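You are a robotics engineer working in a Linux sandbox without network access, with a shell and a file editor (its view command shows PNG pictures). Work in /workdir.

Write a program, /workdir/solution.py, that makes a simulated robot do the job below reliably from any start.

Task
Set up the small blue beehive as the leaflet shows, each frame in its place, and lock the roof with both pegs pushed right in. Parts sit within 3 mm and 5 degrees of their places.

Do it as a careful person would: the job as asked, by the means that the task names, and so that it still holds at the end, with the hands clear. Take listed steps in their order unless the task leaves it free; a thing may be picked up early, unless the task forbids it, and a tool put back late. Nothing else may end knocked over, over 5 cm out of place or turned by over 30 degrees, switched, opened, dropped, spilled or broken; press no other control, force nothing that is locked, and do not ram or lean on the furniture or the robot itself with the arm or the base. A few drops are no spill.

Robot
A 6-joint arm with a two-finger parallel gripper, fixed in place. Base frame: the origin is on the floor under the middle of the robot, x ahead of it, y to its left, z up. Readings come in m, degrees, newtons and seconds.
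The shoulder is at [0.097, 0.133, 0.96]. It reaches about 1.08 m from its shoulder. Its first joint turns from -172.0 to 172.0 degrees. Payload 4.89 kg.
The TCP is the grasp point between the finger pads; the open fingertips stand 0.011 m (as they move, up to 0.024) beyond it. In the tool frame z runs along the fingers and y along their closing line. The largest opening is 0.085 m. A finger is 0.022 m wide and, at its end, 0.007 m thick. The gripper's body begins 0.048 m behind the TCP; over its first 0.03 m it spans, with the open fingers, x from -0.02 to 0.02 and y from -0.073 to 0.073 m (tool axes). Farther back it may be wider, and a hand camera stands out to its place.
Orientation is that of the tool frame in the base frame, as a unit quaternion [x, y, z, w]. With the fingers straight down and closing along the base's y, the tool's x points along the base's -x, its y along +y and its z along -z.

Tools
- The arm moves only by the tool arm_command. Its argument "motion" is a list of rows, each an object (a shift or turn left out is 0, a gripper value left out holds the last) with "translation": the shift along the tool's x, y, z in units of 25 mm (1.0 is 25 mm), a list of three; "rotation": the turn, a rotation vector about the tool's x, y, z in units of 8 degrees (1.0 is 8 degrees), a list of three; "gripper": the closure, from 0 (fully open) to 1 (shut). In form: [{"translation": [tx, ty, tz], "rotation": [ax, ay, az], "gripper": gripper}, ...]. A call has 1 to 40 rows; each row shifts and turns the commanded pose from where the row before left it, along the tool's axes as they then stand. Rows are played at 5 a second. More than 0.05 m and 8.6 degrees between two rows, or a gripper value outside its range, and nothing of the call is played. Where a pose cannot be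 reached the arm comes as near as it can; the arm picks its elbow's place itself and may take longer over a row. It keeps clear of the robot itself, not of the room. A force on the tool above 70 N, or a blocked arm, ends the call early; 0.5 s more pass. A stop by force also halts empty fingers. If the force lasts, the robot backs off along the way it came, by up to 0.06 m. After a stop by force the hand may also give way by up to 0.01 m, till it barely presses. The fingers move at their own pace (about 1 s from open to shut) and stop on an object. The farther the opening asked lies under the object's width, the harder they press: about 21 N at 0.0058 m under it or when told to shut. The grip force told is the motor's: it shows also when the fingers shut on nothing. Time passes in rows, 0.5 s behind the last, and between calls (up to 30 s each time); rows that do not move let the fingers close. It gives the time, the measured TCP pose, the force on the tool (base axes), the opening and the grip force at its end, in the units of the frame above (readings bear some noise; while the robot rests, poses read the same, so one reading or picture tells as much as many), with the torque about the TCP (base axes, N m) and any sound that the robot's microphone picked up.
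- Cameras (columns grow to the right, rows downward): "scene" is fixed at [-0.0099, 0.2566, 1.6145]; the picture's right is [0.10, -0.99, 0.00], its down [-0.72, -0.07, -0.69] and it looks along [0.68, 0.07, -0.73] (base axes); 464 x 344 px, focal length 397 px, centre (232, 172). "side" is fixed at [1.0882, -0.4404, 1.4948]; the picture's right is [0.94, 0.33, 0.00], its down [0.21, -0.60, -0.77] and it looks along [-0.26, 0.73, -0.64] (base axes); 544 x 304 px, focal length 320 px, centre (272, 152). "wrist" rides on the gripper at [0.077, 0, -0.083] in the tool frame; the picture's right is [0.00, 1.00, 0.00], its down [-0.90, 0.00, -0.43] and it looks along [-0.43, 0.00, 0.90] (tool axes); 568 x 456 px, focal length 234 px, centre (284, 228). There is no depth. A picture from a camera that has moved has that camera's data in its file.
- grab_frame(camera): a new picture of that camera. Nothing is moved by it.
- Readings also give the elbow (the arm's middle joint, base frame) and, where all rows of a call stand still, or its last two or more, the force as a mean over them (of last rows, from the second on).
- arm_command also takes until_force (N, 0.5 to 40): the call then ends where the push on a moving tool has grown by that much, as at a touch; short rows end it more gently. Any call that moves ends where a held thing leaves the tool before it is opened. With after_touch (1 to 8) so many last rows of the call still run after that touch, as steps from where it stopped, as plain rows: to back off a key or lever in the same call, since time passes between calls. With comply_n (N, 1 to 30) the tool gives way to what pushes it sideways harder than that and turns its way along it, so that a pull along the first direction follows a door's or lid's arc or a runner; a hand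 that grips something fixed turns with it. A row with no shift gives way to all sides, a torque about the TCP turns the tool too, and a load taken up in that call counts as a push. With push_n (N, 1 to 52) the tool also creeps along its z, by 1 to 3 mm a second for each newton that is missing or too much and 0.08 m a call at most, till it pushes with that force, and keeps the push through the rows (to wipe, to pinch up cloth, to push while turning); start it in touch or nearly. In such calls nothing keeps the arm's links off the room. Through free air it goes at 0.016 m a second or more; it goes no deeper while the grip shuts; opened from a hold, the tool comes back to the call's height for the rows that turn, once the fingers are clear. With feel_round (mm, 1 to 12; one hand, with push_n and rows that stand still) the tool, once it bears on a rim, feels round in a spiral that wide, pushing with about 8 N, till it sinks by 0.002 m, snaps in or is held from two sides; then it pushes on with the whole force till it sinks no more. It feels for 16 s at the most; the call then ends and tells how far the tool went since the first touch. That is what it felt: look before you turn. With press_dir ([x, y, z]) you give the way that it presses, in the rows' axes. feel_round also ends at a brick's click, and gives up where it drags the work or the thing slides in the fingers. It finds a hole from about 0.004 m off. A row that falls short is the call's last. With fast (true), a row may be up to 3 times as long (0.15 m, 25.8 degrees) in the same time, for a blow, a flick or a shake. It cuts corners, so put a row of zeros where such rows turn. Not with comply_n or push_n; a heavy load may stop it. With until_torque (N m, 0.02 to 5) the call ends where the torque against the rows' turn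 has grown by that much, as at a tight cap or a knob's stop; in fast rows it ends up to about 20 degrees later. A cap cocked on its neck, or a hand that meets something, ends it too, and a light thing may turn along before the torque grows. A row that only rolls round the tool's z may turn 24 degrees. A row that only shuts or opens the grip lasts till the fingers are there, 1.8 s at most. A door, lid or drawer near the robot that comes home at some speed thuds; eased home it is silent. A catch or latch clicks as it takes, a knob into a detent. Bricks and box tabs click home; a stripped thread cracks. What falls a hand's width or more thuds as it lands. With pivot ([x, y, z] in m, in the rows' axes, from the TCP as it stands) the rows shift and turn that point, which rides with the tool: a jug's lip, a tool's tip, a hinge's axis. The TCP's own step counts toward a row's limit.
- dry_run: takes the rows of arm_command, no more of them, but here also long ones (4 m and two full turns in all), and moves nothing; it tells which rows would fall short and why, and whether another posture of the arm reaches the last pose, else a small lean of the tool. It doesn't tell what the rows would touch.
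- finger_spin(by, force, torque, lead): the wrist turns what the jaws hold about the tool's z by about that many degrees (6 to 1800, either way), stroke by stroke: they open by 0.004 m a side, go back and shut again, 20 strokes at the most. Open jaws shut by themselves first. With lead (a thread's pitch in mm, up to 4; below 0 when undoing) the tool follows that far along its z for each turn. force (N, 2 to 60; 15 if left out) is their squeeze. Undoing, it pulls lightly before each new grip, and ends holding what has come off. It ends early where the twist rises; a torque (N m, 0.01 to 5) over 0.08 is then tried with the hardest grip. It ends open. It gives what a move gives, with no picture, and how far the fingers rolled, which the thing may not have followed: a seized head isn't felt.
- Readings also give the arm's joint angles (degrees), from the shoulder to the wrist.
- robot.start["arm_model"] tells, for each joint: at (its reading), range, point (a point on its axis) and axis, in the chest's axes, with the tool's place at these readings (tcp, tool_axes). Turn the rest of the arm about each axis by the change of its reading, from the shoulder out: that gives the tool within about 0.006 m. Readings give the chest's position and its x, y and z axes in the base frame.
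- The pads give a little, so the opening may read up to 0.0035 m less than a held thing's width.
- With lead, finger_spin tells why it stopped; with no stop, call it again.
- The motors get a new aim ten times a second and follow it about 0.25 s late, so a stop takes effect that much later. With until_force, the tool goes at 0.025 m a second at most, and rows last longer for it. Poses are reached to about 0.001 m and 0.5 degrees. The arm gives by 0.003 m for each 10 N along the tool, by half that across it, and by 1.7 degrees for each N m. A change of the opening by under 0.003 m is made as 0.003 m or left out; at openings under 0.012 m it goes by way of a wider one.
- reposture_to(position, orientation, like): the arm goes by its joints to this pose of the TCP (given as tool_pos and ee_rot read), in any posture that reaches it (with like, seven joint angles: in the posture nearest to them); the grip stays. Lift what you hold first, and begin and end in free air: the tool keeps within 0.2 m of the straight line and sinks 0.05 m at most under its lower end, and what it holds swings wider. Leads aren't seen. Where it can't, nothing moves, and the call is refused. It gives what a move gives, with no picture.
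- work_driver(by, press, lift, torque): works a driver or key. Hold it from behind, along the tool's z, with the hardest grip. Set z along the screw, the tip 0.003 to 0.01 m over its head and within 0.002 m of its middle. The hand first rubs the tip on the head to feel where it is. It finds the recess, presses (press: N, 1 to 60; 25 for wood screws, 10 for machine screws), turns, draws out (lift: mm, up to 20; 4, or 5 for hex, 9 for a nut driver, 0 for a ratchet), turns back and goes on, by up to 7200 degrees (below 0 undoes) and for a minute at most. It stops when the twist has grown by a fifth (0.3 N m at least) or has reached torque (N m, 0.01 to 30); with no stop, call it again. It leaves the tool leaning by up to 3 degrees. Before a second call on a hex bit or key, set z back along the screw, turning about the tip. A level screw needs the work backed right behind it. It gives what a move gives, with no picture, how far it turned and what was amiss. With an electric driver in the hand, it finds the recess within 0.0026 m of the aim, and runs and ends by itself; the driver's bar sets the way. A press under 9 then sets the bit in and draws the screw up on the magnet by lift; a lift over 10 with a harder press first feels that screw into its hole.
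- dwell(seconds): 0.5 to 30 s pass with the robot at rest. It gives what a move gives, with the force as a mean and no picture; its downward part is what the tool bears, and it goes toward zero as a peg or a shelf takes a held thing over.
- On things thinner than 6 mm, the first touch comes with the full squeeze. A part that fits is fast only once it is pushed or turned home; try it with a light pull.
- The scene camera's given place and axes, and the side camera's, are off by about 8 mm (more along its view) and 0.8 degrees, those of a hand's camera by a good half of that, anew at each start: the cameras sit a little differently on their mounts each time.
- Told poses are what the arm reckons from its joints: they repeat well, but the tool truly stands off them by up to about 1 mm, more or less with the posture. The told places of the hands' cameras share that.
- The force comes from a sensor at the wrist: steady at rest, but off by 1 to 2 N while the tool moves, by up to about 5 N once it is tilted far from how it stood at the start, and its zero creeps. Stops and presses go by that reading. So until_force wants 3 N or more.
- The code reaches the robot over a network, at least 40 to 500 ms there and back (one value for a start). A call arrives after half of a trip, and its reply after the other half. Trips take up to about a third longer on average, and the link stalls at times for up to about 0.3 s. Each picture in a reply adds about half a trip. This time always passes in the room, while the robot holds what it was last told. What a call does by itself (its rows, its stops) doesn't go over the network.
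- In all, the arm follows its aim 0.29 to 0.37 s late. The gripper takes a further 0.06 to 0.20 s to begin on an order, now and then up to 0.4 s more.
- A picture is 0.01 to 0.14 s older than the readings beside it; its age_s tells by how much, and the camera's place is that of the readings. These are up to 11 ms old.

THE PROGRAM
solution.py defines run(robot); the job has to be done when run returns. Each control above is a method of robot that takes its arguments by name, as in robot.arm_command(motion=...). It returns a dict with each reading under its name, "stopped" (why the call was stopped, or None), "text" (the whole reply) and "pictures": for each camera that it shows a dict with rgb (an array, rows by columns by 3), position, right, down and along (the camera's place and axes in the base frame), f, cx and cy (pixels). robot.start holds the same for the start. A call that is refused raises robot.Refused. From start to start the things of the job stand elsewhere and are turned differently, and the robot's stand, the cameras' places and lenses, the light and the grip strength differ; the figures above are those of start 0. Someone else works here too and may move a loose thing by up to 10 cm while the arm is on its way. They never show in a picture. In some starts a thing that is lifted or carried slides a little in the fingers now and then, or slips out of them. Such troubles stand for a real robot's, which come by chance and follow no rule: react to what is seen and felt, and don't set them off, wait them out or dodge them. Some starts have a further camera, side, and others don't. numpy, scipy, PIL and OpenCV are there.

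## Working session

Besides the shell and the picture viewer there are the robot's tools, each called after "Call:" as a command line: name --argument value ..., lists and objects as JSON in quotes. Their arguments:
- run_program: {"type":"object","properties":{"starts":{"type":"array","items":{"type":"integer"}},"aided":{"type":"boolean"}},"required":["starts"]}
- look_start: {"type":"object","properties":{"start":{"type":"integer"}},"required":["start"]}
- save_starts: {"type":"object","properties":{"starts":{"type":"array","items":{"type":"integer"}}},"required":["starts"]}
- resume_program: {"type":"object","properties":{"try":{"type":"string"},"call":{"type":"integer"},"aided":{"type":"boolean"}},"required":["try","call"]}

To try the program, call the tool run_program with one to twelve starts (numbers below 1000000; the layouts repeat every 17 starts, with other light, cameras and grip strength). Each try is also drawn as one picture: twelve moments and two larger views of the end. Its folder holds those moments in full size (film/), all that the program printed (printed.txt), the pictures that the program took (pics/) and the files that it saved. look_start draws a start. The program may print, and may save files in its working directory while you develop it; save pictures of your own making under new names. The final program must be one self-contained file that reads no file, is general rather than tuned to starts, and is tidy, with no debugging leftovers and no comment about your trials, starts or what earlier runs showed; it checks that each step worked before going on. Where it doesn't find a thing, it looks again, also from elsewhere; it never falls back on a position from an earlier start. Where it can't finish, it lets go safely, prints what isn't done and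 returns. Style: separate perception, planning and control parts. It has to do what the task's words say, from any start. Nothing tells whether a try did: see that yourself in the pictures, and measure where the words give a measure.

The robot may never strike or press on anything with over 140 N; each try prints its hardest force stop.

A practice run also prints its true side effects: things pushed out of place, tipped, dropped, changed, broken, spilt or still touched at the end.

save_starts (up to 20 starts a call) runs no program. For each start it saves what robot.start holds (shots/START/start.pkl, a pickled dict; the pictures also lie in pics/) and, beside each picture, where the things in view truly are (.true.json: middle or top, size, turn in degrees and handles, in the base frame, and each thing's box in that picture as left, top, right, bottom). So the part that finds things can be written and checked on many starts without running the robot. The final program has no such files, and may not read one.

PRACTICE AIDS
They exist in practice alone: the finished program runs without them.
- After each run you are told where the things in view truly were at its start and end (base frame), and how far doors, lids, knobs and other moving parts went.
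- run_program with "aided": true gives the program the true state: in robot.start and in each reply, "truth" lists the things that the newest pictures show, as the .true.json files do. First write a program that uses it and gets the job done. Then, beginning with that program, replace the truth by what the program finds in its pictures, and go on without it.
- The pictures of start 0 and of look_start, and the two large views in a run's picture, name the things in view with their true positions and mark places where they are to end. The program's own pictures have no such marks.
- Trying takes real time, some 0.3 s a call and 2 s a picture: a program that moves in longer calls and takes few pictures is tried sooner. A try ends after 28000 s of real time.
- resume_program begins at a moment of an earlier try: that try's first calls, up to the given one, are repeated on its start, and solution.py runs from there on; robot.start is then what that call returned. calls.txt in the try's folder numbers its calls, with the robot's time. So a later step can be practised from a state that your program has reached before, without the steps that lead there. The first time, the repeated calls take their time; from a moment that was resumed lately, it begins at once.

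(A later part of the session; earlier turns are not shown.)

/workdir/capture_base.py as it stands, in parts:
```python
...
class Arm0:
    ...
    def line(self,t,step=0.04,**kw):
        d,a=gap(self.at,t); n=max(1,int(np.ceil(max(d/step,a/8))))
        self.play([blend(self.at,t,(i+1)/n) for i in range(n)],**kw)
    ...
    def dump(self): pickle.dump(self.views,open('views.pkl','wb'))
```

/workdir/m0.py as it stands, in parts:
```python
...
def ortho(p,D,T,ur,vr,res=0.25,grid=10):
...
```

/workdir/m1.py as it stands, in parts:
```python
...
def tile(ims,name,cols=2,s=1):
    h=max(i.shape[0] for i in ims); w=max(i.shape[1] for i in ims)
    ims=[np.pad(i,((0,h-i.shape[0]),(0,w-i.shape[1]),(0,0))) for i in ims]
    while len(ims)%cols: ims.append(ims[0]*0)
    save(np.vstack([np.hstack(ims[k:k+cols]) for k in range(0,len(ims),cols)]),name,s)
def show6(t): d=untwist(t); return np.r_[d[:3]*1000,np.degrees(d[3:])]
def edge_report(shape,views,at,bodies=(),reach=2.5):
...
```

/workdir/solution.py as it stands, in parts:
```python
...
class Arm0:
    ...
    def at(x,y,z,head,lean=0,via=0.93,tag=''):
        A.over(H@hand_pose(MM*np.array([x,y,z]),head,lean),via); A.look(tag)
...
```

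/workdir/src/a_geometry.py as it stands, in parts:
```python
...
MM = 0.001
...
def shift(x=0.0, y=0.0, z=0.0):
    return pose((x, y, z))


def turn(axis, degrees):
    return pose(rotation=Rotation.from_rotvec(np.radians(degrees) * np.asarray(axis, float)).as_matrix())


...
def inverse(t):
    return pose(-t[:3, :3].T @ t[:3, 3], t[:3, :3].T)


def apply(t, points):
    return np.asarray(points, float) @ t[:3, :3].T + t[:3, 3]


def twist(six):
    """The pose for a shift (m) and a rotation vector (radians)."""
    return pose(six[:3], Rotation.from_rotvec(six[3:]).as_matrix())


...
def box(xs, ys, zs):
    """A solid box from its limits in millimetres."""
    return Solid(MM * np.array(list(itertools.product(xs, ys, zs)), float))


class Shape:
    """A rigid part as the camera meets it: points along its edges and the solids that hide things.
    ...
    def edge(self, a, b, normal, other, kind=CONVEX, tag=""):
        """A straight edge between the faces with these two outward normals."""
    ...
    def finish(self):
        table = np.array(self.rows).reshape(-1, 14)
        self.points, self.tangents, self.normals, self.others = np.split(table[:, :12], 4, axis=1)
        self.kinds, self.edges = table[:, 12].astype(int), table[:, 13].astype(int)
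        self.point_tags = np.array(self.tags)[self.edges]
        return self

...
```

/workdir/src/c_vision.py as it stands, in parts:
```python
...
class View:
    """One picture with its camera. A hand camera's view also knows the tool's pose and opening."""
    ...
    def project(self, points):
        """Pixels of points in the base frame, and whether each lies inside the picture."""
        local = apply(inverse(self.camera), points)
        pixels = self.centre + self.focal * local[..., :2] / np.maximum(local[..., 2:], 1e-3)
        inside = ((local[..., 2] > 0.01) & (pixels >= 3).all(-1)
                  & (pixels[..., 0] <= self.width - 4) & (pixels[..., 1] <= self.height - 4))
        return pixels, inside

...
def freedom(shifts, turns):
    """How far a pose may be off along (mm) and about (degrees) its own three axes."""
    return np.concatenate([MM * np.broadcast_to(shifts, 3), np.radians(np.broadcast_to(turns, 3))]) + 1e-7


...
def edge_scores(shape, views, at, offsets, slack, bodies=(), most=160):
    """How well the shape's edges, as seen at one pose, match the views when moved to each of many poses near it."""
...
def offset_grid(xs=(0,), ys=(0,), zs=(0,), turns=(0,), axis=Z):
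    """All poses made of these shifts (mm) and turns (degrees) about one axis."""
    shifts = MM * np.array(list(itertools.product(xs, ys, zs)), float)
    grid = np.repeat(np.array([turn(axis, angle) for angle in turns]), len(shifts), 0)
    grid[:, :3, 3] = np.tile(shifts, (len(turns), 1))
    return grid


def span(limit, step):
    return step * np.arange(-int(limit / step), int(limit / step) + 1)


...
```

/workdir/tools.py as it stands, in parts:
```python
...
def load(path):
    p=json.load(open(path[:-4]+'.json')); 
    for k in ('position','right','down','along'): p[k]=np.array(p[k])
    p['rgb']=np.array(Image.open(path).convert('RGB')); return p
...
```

```bash
cd /workdir && cat dev.py m0.py m1.py m2.py capture_base.py
```

```text
import glob,os,json,pickle
from PIL import Image
def source(parts='abcdef'):
    return "\n\n".join(open(f).read() for f in sorted(glob.glob('/workdir/src/*.py')) if os.path.basename(f)[0] in parts)
def loadpic(path):
    import numpy as np
    p=json.load(open(path[:-4]+'.json'))
    for k in ('position','right','down','along'): p[k]=np.array(p[k])
    p['rgb']=np.array(Image.open(path).convert('RGB')); return p
def save(a,name,s=1):
    import cv2
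    Image.fromarray(cv2.resize(a,None,fx=s,fy=s,interpolation=cv2.INTER_CUBIC) if s!=1 else a).save(name)
# first rough look: plane-rectified pictures with a millimetre grid
from dev import *
exec(source('a'))
def campose(p):
    R=np.column_stack([p['right'],p['down'],p['along']]); u,_,vt=np.linalg.svd(R); return pose(p['position'],u@vt)
def ortho(p,D,T,ur,vr,res=0.25,grid=10):
    # T: plane pose (x,y in plane); returns picture with +x right, +y up
    us=np.arange(ur[0],ur[1],res); vs=np.arange(vr[1],vr[0],-res)
    U,V=np.meshgrid(us,vs)
    P=apply(inverse(campose(p)@D)@T,np.stack([U*MM,V*MM,0*U],-1).reshape(-1,3))
    mx=(p['cx']-0.5+p['f']*P[:,0]/P[:,2]).reshape(U.shape).astype(np.float32); my=(p['cy']-0.5+p['f']*P[:,1]/P[:,2]).reshape(U.shape).astype(np.float32)
    im=cv2.remap(p['rgb'],mx,my,cv2.INTER_CUBIC)
    if grid:
        ov=im.copy()
        for u in np.arange(np.ceil(ur[0]/grid)*grid,ur[1],grid):
            x=int(round((u-ur[0])/res)); cv2.line(ov,(x,0),(x,im.shape[0]),(0,255,0),1)
        for v in np.arange(np.ceil(vr[0]/grid)*grid,vr[1],grid):
            y=int(round((vr[1]-v)/res)); cv2.line(ov,(0,y),(im.shape[1],y),(0,255,0),1)
        im=cv2.addWeighted(im,0.75,ov,0.25,0)
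        for u in np.arange(np.ceil(ur[0]/grid)*grid,ur[1],grid):
            cv2.putText(im,f'{u:.0f}',(int((u-ur[0])/res)+2,10),0,0.35,(255,255,255),1)
        for v in np.arange(np.ceil(vr[0]/grid)*grid,vr[1],grid):
            cv2.putText(im,f'{v:.0f}',(1,int((vr[1]-v)/res)-2),0,0.35,(255,255,255),1)
    return im
P=lambda n,run='005_start10': loadpic(f'runs/{run}/pics/{n:03d}_wrist.png')
HIVE=flat_pose(0.483,0.363,0.752,-45)@shift(0,0.0165,0)
if __name__=='__main__':
    ims=[ortho(P(n),np.eye(4),HIVE@shift(0,0,0.116),(-115,115),(-80,80),0.3) for n in (7,9,23,30)]
    save(np.vstack([np.hstack(ims[:2]),np.hstack(ims[2:])]),'v/o.png')
from m0 import *
exec(source('abc'))
np.set_printoptions(precision=2,suppress=True,linewidth=150)
a=np.radians(25.5)
MOUNT=pose((0.0768,0,-0.0827),np.array([[0,1,0],[-np.cos(a),0,-np.sin(a)],[-np.sin(a),0,np.cos(a)]]).T)
def V(n,run='005_start10',opening=0.085,D=None):
    v=View(P(n,run)); v.tool=v.told@inverse(MOUNT); v.opening=opening
    if D is not None: v.camera=v.told@D
    return v
def overlay(v,items,s=3,crop=None,hand=False,bodies=()):
    im=cv2.resize(v.rgb,None,fx=s,fy=s,interpolation=cv2.INTER_CUBIC); allp=[]
    for shape,at in items:
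        idx,px,n=edge_points(v,shape,at,bodies); allp.append(px)
        for p in px: cv2.circle(im,tuple(np.round(((p+0.5)*s-0.5)*4).astype(int)),3,(255,0,0),-1,cv2.LINE_AA,2)
    if hand:
        g=np.stack(np.meshgrid(np.arange(v.width),np.arange(v.height)),-1).reshape(-1,2)
        rays=np.c_[(g-v.centre)/v.focal,np.ones(len(g))]*0.3
        m=v.hand_hides(apply(v.camera,rays)).reshape(v.height,v.width).astype(np.uint8)
        cs,_=cv2.findContours(cv2.resize(m,None,fx=s,fy=s,interpolation=cv2.INTER_NEAREST),cv2.RETR_LIST,cv2.CHAIN_APPROX_NONE); cv2.drawContours(im,cs,-1,(0,255,0),1)
    if crop is not None and len(np.vstack(allp)):
        px=np.vstack(allp); lo=np.maximum((px.min(0)-crop)*s,0).astype(int); hi=((px.max(0)+crop)*s).astype(int); im=im[lo[1]:hi[1],lo[0]:hi[0]]
    return im
def tile(ims,name,cols=2,s=1):
    h=max(i.shape[0] for i in ims); w=max(i.shape[1] for i in ims)
    ims=[np.pad(i,((0,h-i.shape[0]),(0,w-i.shape[1]),(0,0))) for i in ims]
    while len(ims)%cols: ims.append(ims[0]*0)
    save(np.vstack([np.hstack(ims[k:k+cols]) for k in range(0,len(ims),cols)]),name,s)
def show6(t): d=untwist(t); return np.r_[d[:3]*1000,np.degrees(d[3:])]
def edge_report(shape,views,at,bodies=(),reach=2.5):
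    # per edge: offsets (mm) across the edge that best explain all views
    acc={}
    for v in views:
        idx,px,n=edge_points(v,shape,at,bodies)
        if len(idx)<3: continue
        e=shape.edges[idx]; miss,clear=nearest_edges(v,px,n,e,reach); cr=crowded(px,n,e)
        terms=motion_terms(v,apply(at,shape.points[idx]),n)@at[:3,:3]*MM
        for k in np.unique(e):
            m=(e==k)&(clear>0.4)&~cr
            if m.sum()>=2: acc.setdefault(k,[]).append((terms[m],miss[m]))
    for k,l in sorted(acc.items()):
        if shape.kinds[shape.edges==k][0]==2: continue
        A=np.vstack([a for a,b in l]); b=np.concatenate([b for a,b in l]); w0=np.concatenate([np.full(len(b),1/len(b)) for a,b in l]); x=np.zeros(3)
        for it in range(8):
            w=w0/(1+((b-A@x)/0.5)**2); N=A.T@(A*w[:,None])/0.3**2+np.eye(3)/9; x=np.linalg.solve(N,A.T@(w*b)/0.3**2)
        p=shape.points[shape.edges==k].mean(0)*1000; t=shape.tangents[shape.edges==k][0]
        print(f'{k:3d} {shape.tags[k]:8s} dir {"xyz"[np.abs(t).argmax()]} at',p,'->',p+x,'sd',np.sqrt(np.diag(np.linalg.inv(N))),len(l),'rms %.2f'%np.median(np.abs(b-A@x)))
if __name__=='__main__':
    s=Shape(3); s.block((-102,102),(-67,67),(10,116),skip=('-z',)); s.finish()
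    vs=[V(n) for n in (4,7,9,11,13,16,18,23,25,30,32)]
    f,D=fit(s,vs,HIVE,freedom((5,5,0.1),(0.01,0.01,1)),(9,8,6,5,4,3,2,1.5,1.5),mount=np.eye(4))
    print(show6(inverse(HIVE)@f.at),show6(D),f.support)
    edge_report(s,vs,f.at)
    pickle.dump((D,f.at),open('cal10.pkl','wb'))
    hv=[V(n,'006_start10',o,D) for n,o in ((39,0.085),(44,0.0512),(50,0.0252),(54,0.0084))]
    tile([overlay(v,[(s,f.at)],s=2,hand=True)[400:] for v in hv],'v/o.png',s=0.85)
from m1 import *
s=Shape(3)
for sg in (-1,1):
    s.solids+= [box((sg*90,sg*102),(-67,67),(10,116)),box((-102,102),(sg*61,sg*67),(10,116))]
    s.edge((-102,sg*67,116),(102,sg*67,116),Z,sg*Y,tag='rim'); s.edge((sg*102,-67,116),(sg*102,67,116),Z,sg*X,tag='rim')
    s.edge((-90,sg*61,116),(90,sg*61,116),Z,-sg*Y,tag='in'); s.edge((sg*90,-61,116),(sg*90,61,116),Z,-sg*X,tag='in')
    for s2 in (-1,1): s.edge((sg*102,s2*67,10),(sg*102,s2*67,116),sg*X,s2*Y,tag='corner')
s.finish()
ns=(4,7,9,11,18,23,25,30,32)
vs=[V(n) for n in ns]
grid=offset_grid(span(8,1),span(8,1),span(8,1),span(1,1))
Ts=[]
for n,v in zip(ns,vs):
    sc=edge_scores(s,[v],HIVE,grid,1); b=grid[sc.argmax()]
    f=fit(s,[v],HIVE@b,freedom(5,1),(3,2,1.5,1.5)); Ts.append(inverse(v.told)@f.at); print(n,sc.max(),show6(b),show6(inverse(HIVE)@f.at),f.support)
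from scipy.optimize import least_squares
pts=np.array([[x,y,0.116] for x in (-.1,.1) for y in (-.067,.067)])
def res(x): return np.concatenate([(apply(v.told@twist(x[:6])@T,pts)-apply(HIVE@twist(x[6:]),pts)).ravel() for v,T in zip(vs,Ts)]+[x[8:11]*10])*1000
x=least_squares(res,np.zeros(12),loss='soft_l1').x
print(show6(twist(x[:6])),show6(twist(x[6:])))
f,D=fit(s,vs,HIVE@twist(x[6:]),freedom((5,5,0.1),(0.01,0.01,1)),(3,3,2,1.5,1.5),mount=twist(x[:6]),centre=HIVE)
print(show6(inverse(HIVE)@f.at),show6(D),f.support)
edge_report(s,vs,f.at)
pickle.dump((D,f.at),open('cal10.pkl','wb'))
ims=[ortho(P(n),D,f.at@shift(0,-0.067,0)@turn(X,90),(-120,120),(-5,120),0.25) for n in (13,25,32)]+[ortho(P(n),D,f.at@shift(0,0.055,0)@turn(X,90),(-120,120),(-5,120),0.25) for n in (13,)]
tile(ims,'v/o.png')
import pickle
class Arm0:
    def __init__(self, robot):
        self.robot=robot; self.kin=Kinematics(robot.start); self.note(robot.start); self.views=[]
    def note(self,r):
        self.r=r; self.at=pose(r['tool_pos'],Rotation.from_quat(r['ee_rot']).as_matrix()); self.opening=r['gripper_width']
    def rows(self,path):
        rows=[];last=self.at
        for p in path:
            d=untwist(inverse(last)@p); rows.append({'translation':(d[:3]/0.025).tolist(),'rotation':(np.degrees(d[3:])/8).tolist()}); last=p
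        return rows
    def play(self,path,**kw):
        rows=self.rows(path)+[{}]*2
        rows=[dict({'translation':[0,0,0]},**r) for r in rows]
        while rows:
            r=self.robot.arm_command(motion=rows[:40],**kw); rows=rows[40:]; self.note(r)
            if r['stopped']: print('STOP',r['text']); break
        d=gap(self.at,path[-1])
        if d[0]>0.001 or d[1]>0.4: print('SHORT',d,r['text'])
    def line(self,t,step=0.04,**kw):
        d,a=gap(self.at,t); n=max(1,int(np.ceil(max(d/step,a/8))))
        self.play([blend(self.at,t,(i+1)/n) for i in range(n)],**kw)
    def swing(self,t):
        d,a=gap(self.at,t); a=a+abs(self.kin.roll(t)-self.kin.roll(self.at))*0.5; n=max(1,int(np.ceil(max(d/0.035,a/6))))
        n=max(n,int(abs(self.kin.roll(t)-self.kin.roll(self.at))/6)+1)
        self.play([self.kin.swing(self.at,t,(i+1)/n) for i in range(n)])
    def over(self,t,z):
        a=self.at.copy(); a[2,3]=max(z,a[2,3]); b=t.copy(); b[2,3]=max(z,b[2,3])
        if a[2,3]>self.at[2,3]+1e-3: self.line(a)
        self.swing(b)
        if b[2,3]>t[2,3]+1e-3: self.line(t)
    def grip(self,w):
        self.note(self.robot.arm_command(motion=[{'gripper':float(np.clip(1-w/0.085,0,1))}]))
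    def look(self,tag=''):
        r=self.robot.grab_frame(camera='wrist'); p=r['pictures']['wrist']
        self.views.append(dict(pic=p,tool=self.at.copy(),opening=self.opening,tag=tag,truth=r.get('truth')))
        j=self.kin.solve(self.at)
        print(len(self.views)-1,tag,np.round(1000*apply(inverse(self.at),p['position']),2),np.round(self.at[:3,:3].T@p['along'],4),self.r['joint angles'],None if j is None else np.round(j[0],1))
    def dump(self): pickle.dump(self.views,open('views.pkl','wb'))
```

```bash
cd /workdir && cat > m3.py <<'EOF'
from m1 import *
raw=pickle.load(open('runs/007_start10/views.pkl','rb'))
if __name__=='__main__':
    tile([raw[i]['pic']['rgb'] for i in (0,3,6,9,12,14)],'v/o.png',cols=3)
    print(raw[0]['truth'])
EOF
python m3.py
```

```text
[{'name': 'red-marked honey frame', 'centre': [0.289, 0.623, 0.806], 'size': [0.022, 0.12, 0.085], 'yaw': -45.0, 'tilt': 0, 'foot_top_z': [0.764, 0.849]}, {'name': 'pale wax frame', 'centre': [0.387, 0.525, 0.806], 'size': [0.022, 0.12, 0.085], 'yaw': -45.0, 'tilt': 0, 'foot_top_z': [0.764, 0.849]}, {'name': 'pale wax frame', 'centre': [0.257, 0.656, 0.806], 'size': [0.022, 0.12, 0.085], 'yaw': -45.0, 'tilt': 0, 'foot_top_z': [0.764, 0.849]}, {'name': 'red-marked honey frame', 'centre': [0.354, 0.558, 0.806], 'size': [0.022, 0.12, 0.085], 'yaw': -45.0, 'tilt': 0, 'foot_top_z': [0.764, 0.849]}, {'name': 'frame feeder', 'centre': [0.322, 0.59, 0.806], 'size': [0.022, 0.12, 0.085], 'yaw': -45.0, 'tilt': 0, 'foot_top_z': [0.764, 0.849]}, {'name': 'entrance gate', 'centre': [0.607, 0.065, 0.778], 'size': [0.048, 0.008, 0.052], 'yaw': -45.0, 'tilt': 0, 'foot_top_z': [0.752, 0.804]}, {'name': 'crown board', 'centre': [0.201, 0.463, 0.766], 'size': [0.204, 0.134, 0.029], 'yaw': -45.0, 'tilt': 0, 'foot_top_z':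 [0.752, 0.781]}, {'name': 'queen cage', 'centre': [0.719, 0.015, 0.779], 'size': [0.016, 0.036, 0.054], 'yaw': -131.0, 'tilt': 0, 'foot_top_z': [0.752, 0.806]}, {'name': 'cork bung', 'centre': [0.617, 0.139, 0.763], 'size': [0.028, 0.028, 0.023], 'yaw': -95.0, 'tilt': 0, 'foot_top_z': [0.752, 0.775]}, {'name': 'hive roof', 'centre': [0.752, 0.219, 0.811], 'size': [0.228, 0.162, 0.118], 'yaw': -62.0, 'tilt': 0, 'foot_top_z': [0.752, 0.87]}, {'name': 'roof peg', 'centre': [0.459, 0.2, 0.76], 'size': [0.016, 0.045, 0.016], 'yaw': -137.0, 'tilt': 0, 'foot_top_z': [0.752, 0.768]}, {'name': 'roof peg', 'centre': [0.552, 0.187, 0.76], 'size': [0.016, 0.045, 0.016], 'yaw': 144.0, 'tilt': 0, 'foot_top_z': [0.752, 0.768]}, {'name': 'hive body', 'centre': [0.483, 0.363, 0.81], 'size': [0.236, 0.167, 0.116], 'yaw': -45.0, 'tilt': 0, 'foot_top_z': [0.752, 0.868]}, {'name': 'hive board', 'centre': [0.456, 0.336, 0.791], 'size': [0.84, 0.33, 0.102], 'yaw': -45.0, 'tilt': 0, 'foot_top_z': [0.74, 0.842]}]
```

View /workdir/v/o.png

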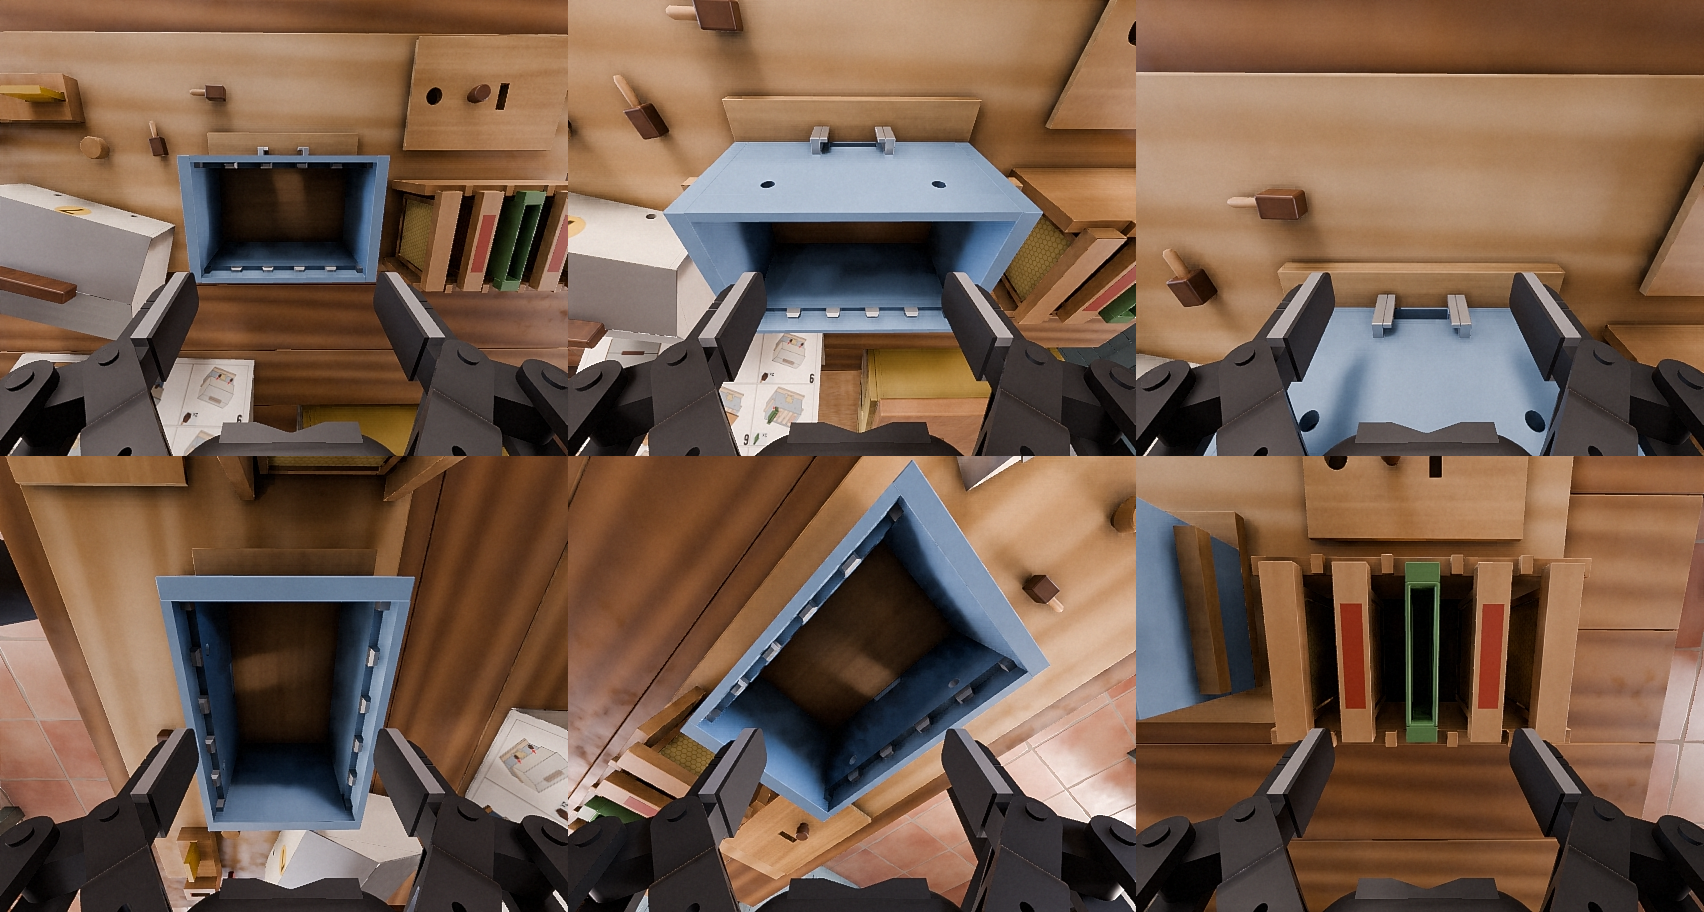

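View /workdir/start0/pics/000_scene.png

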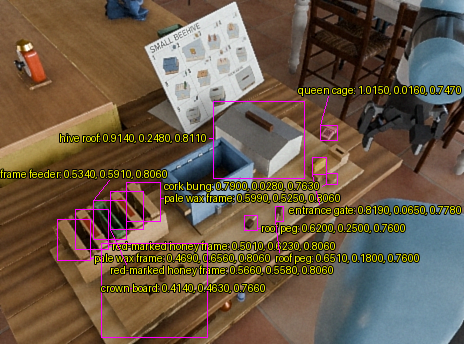

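```bash
cd /workdir && cat > m4.py <<'EOF'
from m3 import *
from scipy.optimize import least_squares
VS=[View(r['pic'],r['tool'],r['opening']) for r in raw]
s=Shape(3)
for sg in (-1,1):
    s.solids+= [box((sg*90,sg*102),(-67,67),(10,116)),box((-102,102),(sg*61,sg*67),(10,116))]
    s.edge((-102,sg*67,116),(102,sg*67,116),Z,sg*Y,tag='rim'); s.edge((sg*102,-67,116),(sg*102,67,116),Z,sg*X,tag='rim')
    s.edge((-90,sg*61,116),(90,sg*61,116),Z,-sg*Y,tag='in'); s.edge((sg*90,-61,116),(sg*90,61,116),Z,-sg*X,tag='in')
    for s2 in (-1,1): s.edge((sg*102,s2*67,14),(sg*102,s2*67,116),sg*X,s2*Y,tag='corner')
s.finish()
if __name__=='__main__':
    ns=[0,1,2,3,4,5,8,9,10,11,12,13]
    vs=[VS[n] for n in ns]
    grid=offset_grid(span(8,1),span(8,1),span(8,1),span(1,1))
    Ts=[]
    for n,v in zip(ns,vs):
        sc=edge_scores(s,[v],HIVE,grid,1); b=grid[sc.argmax()]
        f=fit(s,[v],HIVE@b,freedom(5,1),(3,2,1.5,1.5)); Ts.append(inverse(v.told)@f.at); print(n,round(sc.max(),2),show6(b),show6(inverse(HIVE)@f.at),round(f.support,2))
    pts=np.array([[x,y,0.116] for x in (-.1,.1) for y in (-.067,.067)])
    def res(x): return np.concatenate([(apply(v.told@twist(x[:6])@T,pts)-apply(HIVE@twist(x[6:]),pts)).ravel() for v,T in zip(vs,Ts)]+[x[8:11]*10])*1000
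    x=least_squares(res,np.zeros(12),loss='soft_l1').x
    print(show6(twist(x[:6])),show6(twist(x[6:])))
    f,D=fit(s,vs,HIVE@twist(x[6:]),freedom((5,5,0.1),(0.01,0.01,1)),(3,3,2,1.5,1.5),mount=twist(x[:6]),centre=HIVE)
    print(show6(inverse(HIVE)@f.at),show6(D),f.support)
    edge_report(s,vs,f.at)
    pickle.dump((D,f.at),open('cal10.pkl','wb'))
    for n,v in enumerate(VS):
        v.camera=v.told@D
        print(n,raw[n]['tag'],show6(inverse(f.at)@v.tool)[:3],(f.at[:3,:3].T@v.tool[:3,2]),np.round(1000*apply(inverse(v.tool),v.told[:3,3]),2))
EOF
python m4.py
```

```text
0 0.83 [-1.  0.  7.  0.  0.  0.] [-0.05  1.34  6.07  0.77 -0.46 -0.16] 0.95
1 0.9 [-1.  0.  6.  0.  0.  0.] [-0.67  1.55  5.91  0.79 -0.32 -0.08] 0.95
2 0.88 [-1. -2.  5.  0.  0.  0.] [-0.95 -0.75  4.95  0.75 -0.33 -0.18] 0.94
3 0.88 [-1. -3.  4.  0.  0.  0.] [-0.84 -2.19  4.68  0.56 -0.3  -0.38] 0.97
4 0.86 [-1. -3.  5.  0.  0.  1.] [-0.56 -3.28  4.82  0.4  -0.1   0.1 ] 0.9
5 0.97 [-1. -5.  4.  0.  0.  0.] [-0.8  -4.54  4.15  0.13 -0.09  0.06] 1.0
8 0.8 [-8.  0.  6.  0.  0. -1.] [-9.95  4.06  4.52  0.11 -0.23 -0.37] 0.84
9 0.89 [-4.  2.  6.  0.  0.  0.] [-2.95  0.78  5.71 -0.54 -0.36 -0.25] 0.98
10 0.89 [3. 0. 6. 0. 0. 0.] [ 1.86  0.24  5.93  0.07  0.46 -0.21] 0.98
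11 0.87 [-2.  3.  5.  0.  0.  0.] [-1.56  2.66  5.07 -0.54 -0.   -0.2 ] 0.85
12 0.87 [2. 2. 5. 0. 0. 0.] [ 1.71  1.89  5.24 -0.17  0.43 -0.19] 0.92
13 0.87 [0. 1. 6. 0. 0. 0.] [ 0.02  0.94  6.22  0.11  0.41 -0.09] 0.95
[-1.59  1.29  5.96  0.37  0.22  0.12] [-0.41  0.91  0.01  0.   -0.   -0.17]
[-0.41  0.92 -0.01  0.   -0.    0.14] [-2.27  1.54  6.15  0.45  0.42 -0.2 ] 0.940242261103634
  0 rim      dir x at [  0. -67. 116.] -> [  0.   -67.07 116.17] sd [3.   0.07 0.08] 12 rms 0.13
  1 rim      dir y at [-102.    0.  116.] -> [-101.96    0.    115.64] sd [0.15 3.   0.19] 10 rms 0.30
  2 in       dir x at [  0. -61. 116.] -> [  0.  -60.9 116.1] sd [3.   0.07 0.09] 11 rms 0.19
  3 in       dir y at [-90.  -0. 116.] -> [-90.03   0.   116.32] sd [0.12 3.   0.16] 10 rms 0.41
  4 corner   dir z at [-102.  -67.   65.] -> [-102.2   -66.69   65.  ] sd [0.39 0.39 3.  ] 4 rms 0.12
  6 rim      dir x at [  0.  67. 116.] -> [  0.    66.97 116.07] sd [3.   0.1  0.17] 10 rms 0.13
  7 rim      dir y at [102.   0. 116.] -> [102.28  -0.   115.34] sd [0.12 3.   0.17] 10 rms 0.17
  8 in       dir x at [  0.  61. 116.] -> [ -0.    60.82 116.23] sd [3.   0.14 0.24] 9 rms 0.13
  9 in       dir y at [ 90.  -0. 116.] -> [ 89.89   0.   115.72] sd [0.11 3.   0.18] 10 rms 0.24
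 10 corner   dir z at [102. -67.  65.] -> [102.2  -66.83  65.  ] sd [0.14 0.21 3.  ] 4 rms 0.06
0 hive [  0.41  -0.44 260.11] [-0.01 -0.17 -0.99] [ 76.52   0.54 -83.08]
1 hive [  0.13  -0.87 169.71] [ 0.   -0.34 -0.94] [ 76.4    0.05 -82.81]
2 hive [ -0.39  18.93 160.01] [ 0.  0. -1.] [ 76.57  -0.1  -82.64]
3 hive [  0.78 -50.86 160.21] [-0.01  0.26 -0.97] [ 76.54   0.45 -82.77]
4 hive [   0.33 -115.91  110.81] [ 0.    0.34 -0.94] [ 76.55  -0.09 -82.76]
5 hive [  -0.54 -125.67   74.91] [-0.    0.5  -0.87] [ 76.58   0.09 -82.92]
6 hive [  -0.05 -125.6    70.31] [ 0.  0. -1.] [ 76.77   0.18 -82.78]
7 hive [ -60.28 -120.36   99.71] [ 0.18  0.19 -0.97] [ 76.94   0.34 -83.15]
8 hive [  60.   -121.16   99.41] [-0.19  0.18 -0.97] [ 76.56  -0.3  -82.86]
9 hive [-29.92  -0.58 170.01] [-0.    0.01 -1.  ] [ 77.25   0.2  -82.77]
10 hive [ 30.46  -1.58 169.51] [ 0.   -0.01 -1.  ] [ 76.59   0.08 -83.14]
11 hive [  0.27  -1.57 170.61] [ 0.  0. -1.] [ 77.12   0.18 -82.79]
12 hive [  1.05  -0.37 170.41] [ 0.    0.01 -1.  ] [ 76.5   -0.19 -82.84]
13 hive [  0.42 -51.5  169.51] [ 0.24  0.25 -0.94] [ 76.81  -0.45 -82.92]
14 rack [-273.84   69.9   160.41] [-0.   -0.26 -0.97] [ 76.32   0.59 -82.91]
15 rack [-274.74   20.05  149.61] [ 0.    0.17 -0.99] [ 76.54   0.25 -83.14]
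16 rack [-379.86   62.74  139.41] [ 0.34  0.   -0.94] [ 76.96   0.08 -83.02]
17 rack [-275.13   63.39  150.61] [ 0.01 -0.   -1.  ] [ 76.98   0.26 -83.05]
18 rack [-274.5    61.91  150.21] [-0.  0. -1.] [ 76.49  -0.19 -82.84]
19 crown [-271.19 -112.83  100.21] [-0.   -0.26 -0.97] [ 76.72   0.06 -82.87]
20 crown [-270.11 -133.34   65.21] [ 0.01  0.34 -0.94] [ 76.69   0.16 -82.73]
21 crown [-269.78 -112.97   70.11] [ 0.17  0.   -0.98] [ 77.1    0.22 -83.24]
22 crown [-270.56 -114.03   70.11] [-0.18  0.   -0.98] [ 76.75  -0.33 -82.92]
23 peg [  98.32 -149.75   45.11] [-0.  0. -1.] [ 76.74  -0.09 -82.82]
24 peg [  97.83 -150.1    44.61] [ 0.17 -0.   -0.98] [ 76.85   0.21 -82.83]
25 peg [  98.25 -149.82   44.51] [-0.17 -0.   -0.99] [ 76.73  -0.45 -83.14]
26 gate [ 297.47 -141.62   90.11] [-0.    0.25 -0.97] [ 76.57   0.29 -82.93]
27 gate [ 297.47 -141.2    90.01] [ 0.18  0.   -0.98] [ 77.     0.37 -82.75]
28 gate [ 298.32 -141.2    90.51] [-0.18  0.   -0.98] [ 76.32  -0.04 -82.77]
29 cork [253.56 -81.34  60.31] [ 0.17  0.06 -0.98] [ 76.78   0.48 -82.96]
30 cork [253.21 -81.83  69.71] [ 0.01  0.26 -0.97] [ 76.71   0.04 -83.01]
31 cork [ 247.72 -128.91   60.41] [-0.    0.58 -0.82] [ 76.79   0.1  -82.64]
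32 cage [413.9  -97.01  89.41] [-0.    0.18 -0.98] [ 76.62   0.07 -83.19]
33 cage [413.19 -97.58  89.91] [ 0.17  0.   -0.99] [ 77.42   0.35 -82.85]
34 cage [412.84 -97.22 100.41] [-0.17  0.06 -0.98] [ 76.54  -0.09 -82.79]
35 roof [292.41  69.75 210.3 ] [ 0.  0. -1.] [ 76.76   0.11 -83.  ]
36 roof [292.69  69.75 201.6 ] [-0.  0. -1.] [ 76.63  -0.2  -82.59]
37 roof [292.2   69.96 200.9 ] [ 0.   -0.01 -1.  ] [ 77.12   0.04 -82.74]
38 roof [268.74  -7.84 170.41] [ 0.08  0.25 -0.97] [ 76.68   0.54 -82.85]
```

```bash
cd /workdir && python -c "
from m3 import *
p=raw[7]['pic']; print({k:(v.tolist() if hasattr(v,'tolist') else v) for k,v in p.items() if k!='rgb'})
def crop(i,x0,y0,x1,y1,s): return cv2.resize(raw[i]['pic']['rgb'][y0:y1,x0:x1],None,fx=s,fy=s,interpolation=cv2.INTER_CUBIC)
tile([raw[i]['pic']['rgb'] for i in (1,2,4,5,7,8)],'v/o.png',cols=3)
"
```

```text
{'position': [0.2715, 0.3332, 0.912], 'right': [0.0029, 1.0, 0.0039], 'down': [0.7605, -0.0047, 0.6494], 'along': [0.6494, 0.0011, -0.7605], 'f': 234.0, 'cx': 284.0, 'cy': 228.0, 'age_s': 0.064}
```

View /workdir/v/o.png

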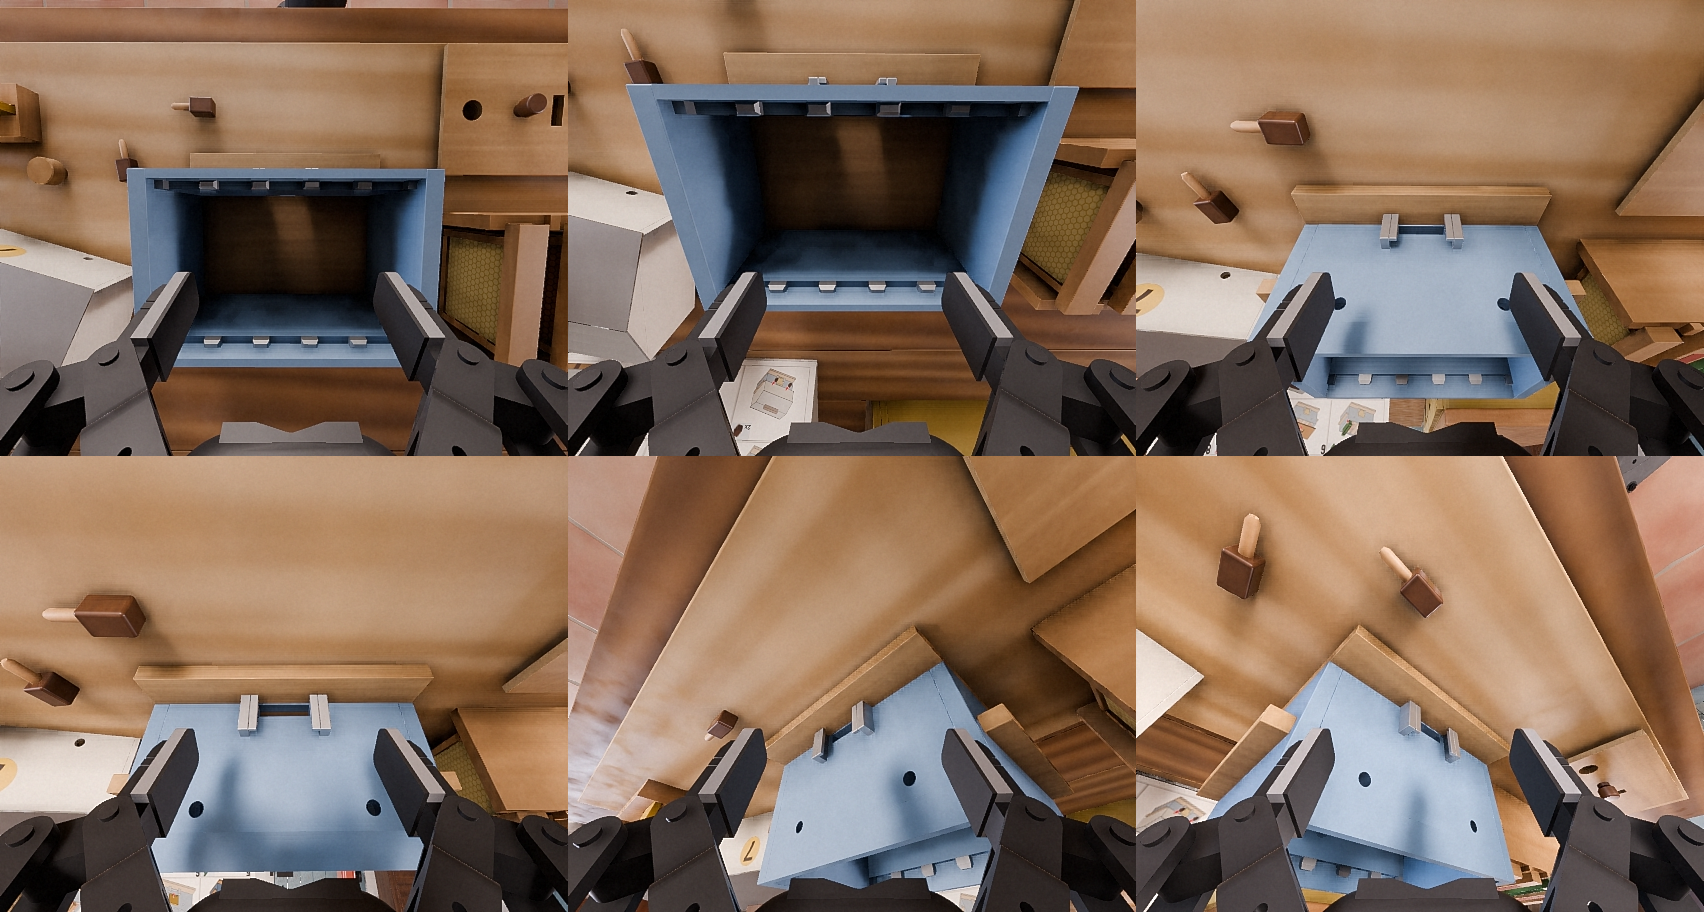

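```bash
cd /workdir && cat > m5.py <<'EOF'
from m4 import *
D,HV=pickle.load(open('cal10.pkl','rb'))
for v in VS: v.camera=v.told@D
def O(n,T,ur,vr,res=0.1,grid=5): return ortho(raw[n]['pic'],D,T,ur,vr,res,grid)
def top(z,F=None): return (HV if F is None else F)@shift(0,0,z*MM)
def front(y,F=None): return (HV if F is None else F)@shift(0,y*MM,0)@turn(X,90)
def side(x,F=None): return (HV if F is None else F)@shift(x*MM,0,0)@turn(Z,90)@turn(X,90)
def tri(obs,F=None):
    F=HV if F is None else F
    def r(p): return np.concatenate([VS[n].project(apply(F,p[None]*MM))[0][0]-np.array(q) for n,q in obs])
    x=least_squares(r,np.array([0,0,20.])); return np.round(x.x,1),np.round(np.abs(x.fun).max(),2)
def zoom(n,x0,y0,w,h,s=8):
    im=cv2.resize(raw[n]['pic']['rgb'][y0:y0+h,x0:x0+w],None,fx=s,fy=s,interpolation=cv2.INTER_CUBIC)
    for x in range(-(-x0//10)*10,x0+w,10): cv2.putText(im,str(x),(int((x-x0+0.5)*s),10),0,0.35,(0,255,0)); cv2.line(im,(int((x-x0+0.5)*s),0),(int((x-x0+0.5)*s),14),(0,255,0))
    for y in range(-(-y0//10)*10,y0+h,10): cv2.putText(im,str(y),(0,int((y-y0+0.5)*s)),0,0.35,(0,255,0)); cv2.line(im,(0,int((y-y0+0.5)*s)),(24,int((y-y0+0.5)*s)),(0,255,0))
    return im
if __name__=='__main__':
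    tile([zoom(6,225,280,140,70,6),zoom(5,220,225,140,70,6),zoom(3,230,110,140,70,6),zoom(7,215,235,140,80,6),zoom(2,150,70,140,70,6),zoom(2,180,265,140,60,6)],'v/o.png')
EOF
python m5.py
```

```text
(no output)
```

View /workdir/v/o.png

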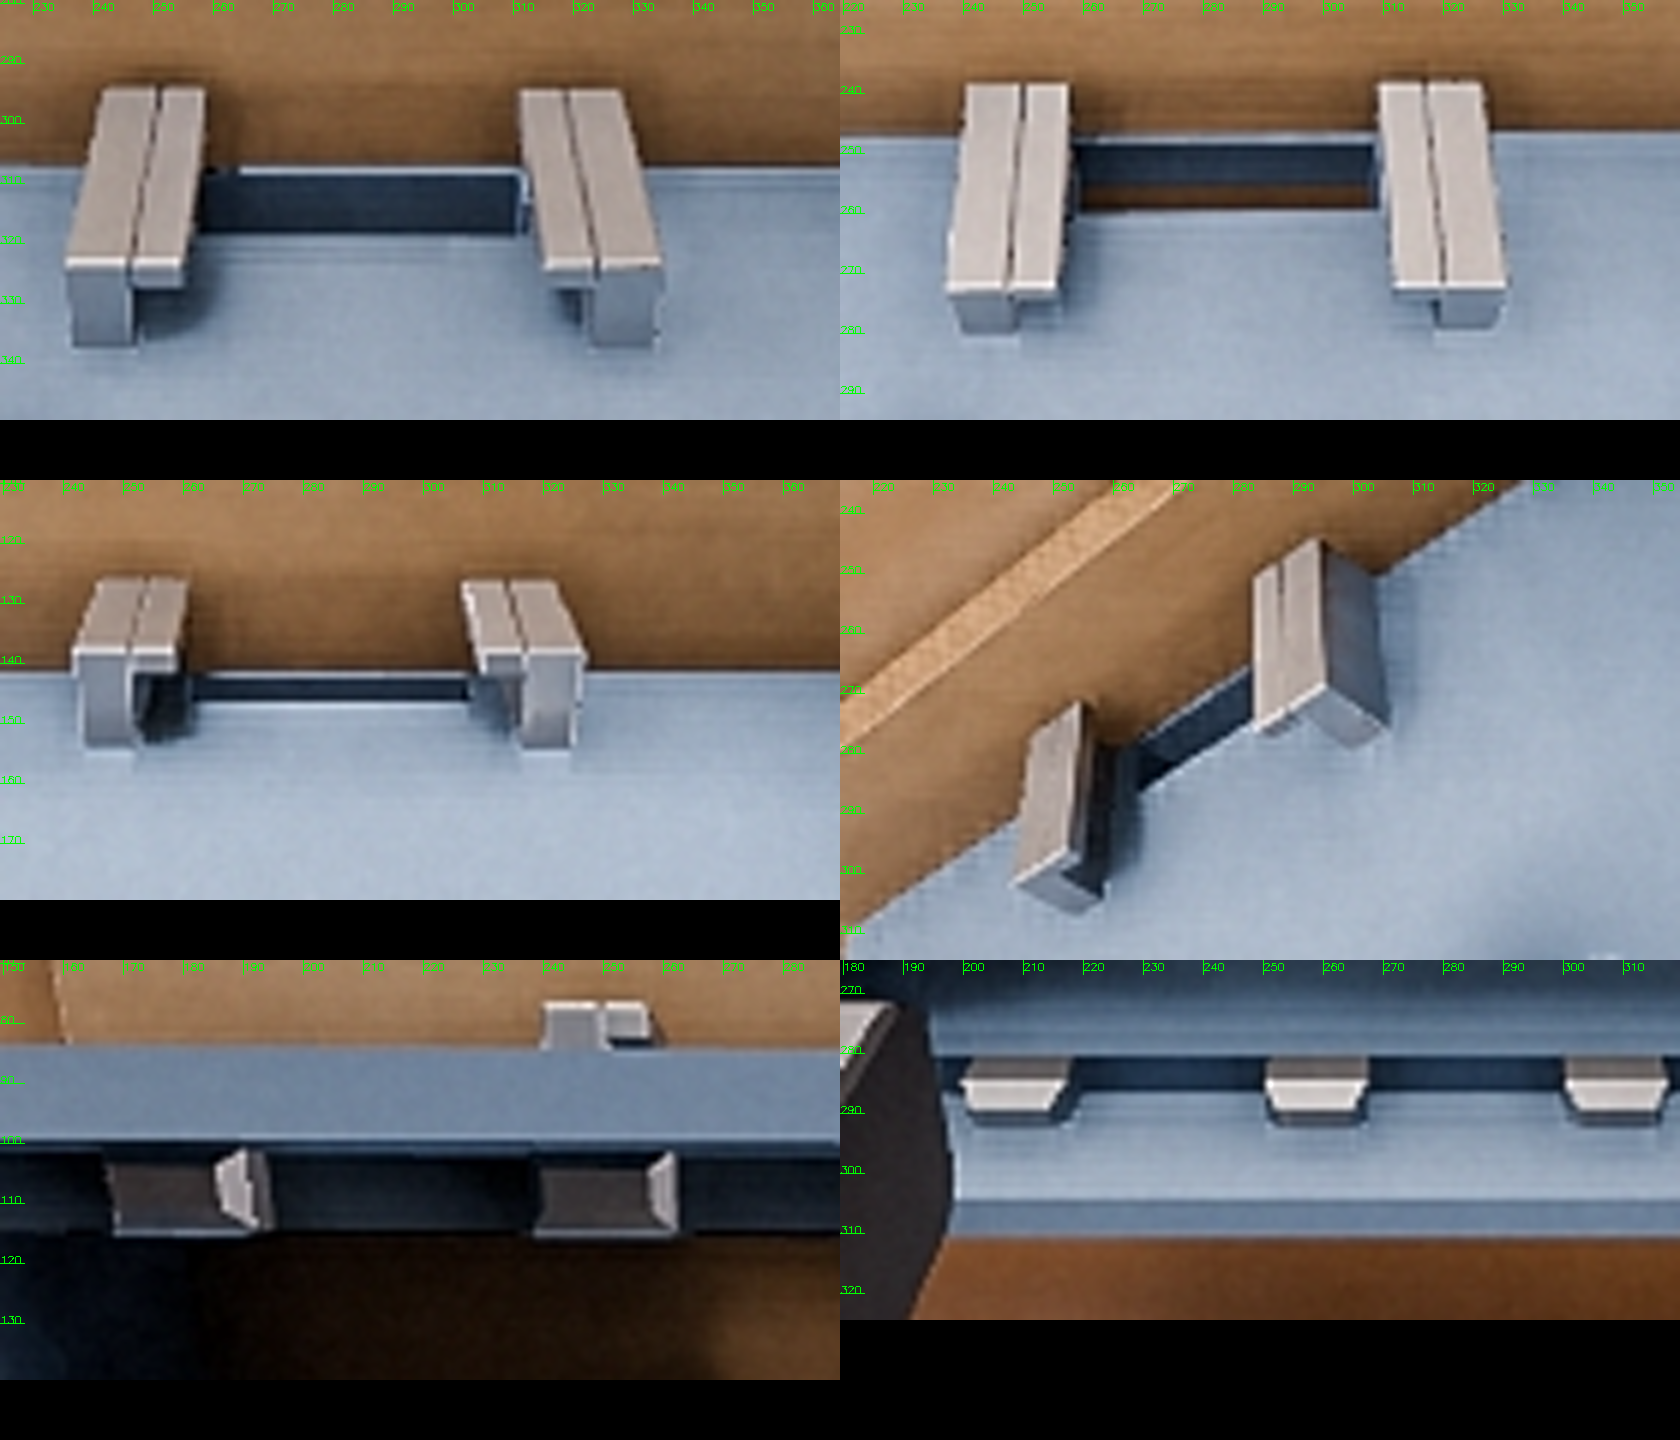

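```bash
cd /workdir && cat >> m5.py <<'EOF'
def onp(n,px,axis,val,F=None):
    F=HV if F is None else F
    v=VS[n]; C=inverse(F)@v.camera; d=C[:3,:3]@np.r_[(np.array(px)-v.centre)/v.focal,1]; t=(val*MM-C[axis,3])/d[axis]
    return np.round((C[:3,3]+t*d)/MM,1)
def zp(x0,y0,s,X_,Y_): return (x0+X_/s-0.5,y0+Y_/s-0.5)
EOF
python - <<'EOF'
from m5 import *
a=lambda X_,Y_: zp(225,280,6,X_,Y_); b=lambda X_,Y_: zp(220,225,6,X_-840,Y_); c=lambda X_,Y_: zp(230,110,6,X_,Y_-480)
for p in [(73,347),(134,347),(592,347),(655,347),(200,236),(520,236),(400,168),(400,176)]: print('wall',p,onp(6,a(*p),1,-67))
print('top outer front',tri([(6,a(66,259)),(5,b(946,284)),(3,c(73,648))]),tri([(6,a(663,259)),(5,b(1506,283)),(3,c(587,649))]))
print('lip inner front',tri([(6,a(187,259)),(5,b(1061,284)),(3,c(179,648))]),tri([(6,a(540,259)),(5,b(1392,284)),(3,c(478,649))]))
print('lip inner back',tri([(6,a(183,288)),(5,b(1056,302)),(3,c(177,673))]),tri([(6,a(543,288)),(5,b(1394,301)),(3,c(481,675))]))
print('bottom outer front',tri([(6,a(103,88)),(5,b(966,84)),(3,c(98,581))]),tri([(6,a(621,89)),(5,b(1481,82)),(3,c(555,580))]))
d=lambda X_,Y_: zp(180,265,6,X_-840,Y_-960)
for p in [(1150,1055),(1150,1091),(1150,1200),(1150,1238)]: print('back',p,onp(2,d(*p),1,61),onp(2,d(*p),1,55))
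for p in [(962,1082),(1069,1080),(1265,1080),(1367,1080),(1265,1057),(1277,1110),(1357,1110),(1280,1126),(1355,1126)]: print('div',p,onp(2,d(*p),1,61),onp(2,d(*p),1,55))
tile([O(2,front(55),(-100,100),(85,120),0.125),O(3,front(55),(-100,100),(85,120),0.125),O(2,top(108),(-100,100),(-70,-45),0.125),O(0,top(108),(-100,100),(45,70),0.125),O(5,front(-67),(-100,100),(60,120),0.125)],'v/o.png',cols=1)
EOF
```

```text
wall (73, 347) [ 32. -67.  39.]
wall (134, 347) [ 25.3 -67.   39. ]
wall (592, 347) [-25.2 -67.   38.9]
wall (655, 347) [-32.1 -67.   38.9]
wall (200, 236) [ 19.6 -67.   23.3]
wall (520, 236) [-18.9 -67.   23.2]
wall (400, 168) [ -4.8 -67.   12.1]
wall (400, 176) [ -4.8 -67.   13.5]
top outer front (array([ 31.9, -79.9,  39.1]), np.float64(0.4)) (array([-31.7, -80.1,  39.3]), np.float64(0.68))
lip inner front (array([ 18.9, -80. ,  39.2]), np.float64(0.47)) (array([-18.6, -80.1,  39.4]), np.float64(0.69))
lip inner back (array([ 19.4, -77.2,  40.3]), np.float64(0.3)) (array([-19. , -77.1,  40.2]), np.float64(0.42))
bottom outer front (array([ 32.1, -79.9,  12.3]), np.float64(0.24)) (array([-31.7, -80.3,  12.7]), np.float64(0.2))
back (1150, 1055) [41.2 61.  90.2] [39.2 55.  97.9]
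back (1150, 1091) [39.8 61.  97.4] [ 37.8  55.  104.7]
back (1150, 1200) [ 36.1  61.  116.2] [ 34.3  55.  122.6]
back (1150, 1238) [ 35.   61.  121.9] [ 33.2  55.  128. ]
div (962, 1082) [63.8 61.  95.6] [ 60.6  55.  103. ]
div (1069, 1080) [50.5 61.  95.2] [ 47.9  55.  102.7]
div (1265, 1080) [25.7 61.  95.2] [ 24.5  55.  102.7]
div (1367, 1080) [12.8 61.  95.2] [ 12.2  55.  102.7]
div (1265, 1057) [26.3 61.  90.6] [25.  55.  98.3]
div (1277, 1110) [ 23.5  61.  100.9] [ 22.4  55.  108.1]
div (1357, 1110) [ 13.7  61.  100.9] [ 13.1  55.  108.1]
div (1280, 1126) [ 22.8  61.  103.8] [ 21.7  55.  110.8]
div (1355, 1126) [ 13.8  61.  103.9] [ 13.2  55.  110.8]
```

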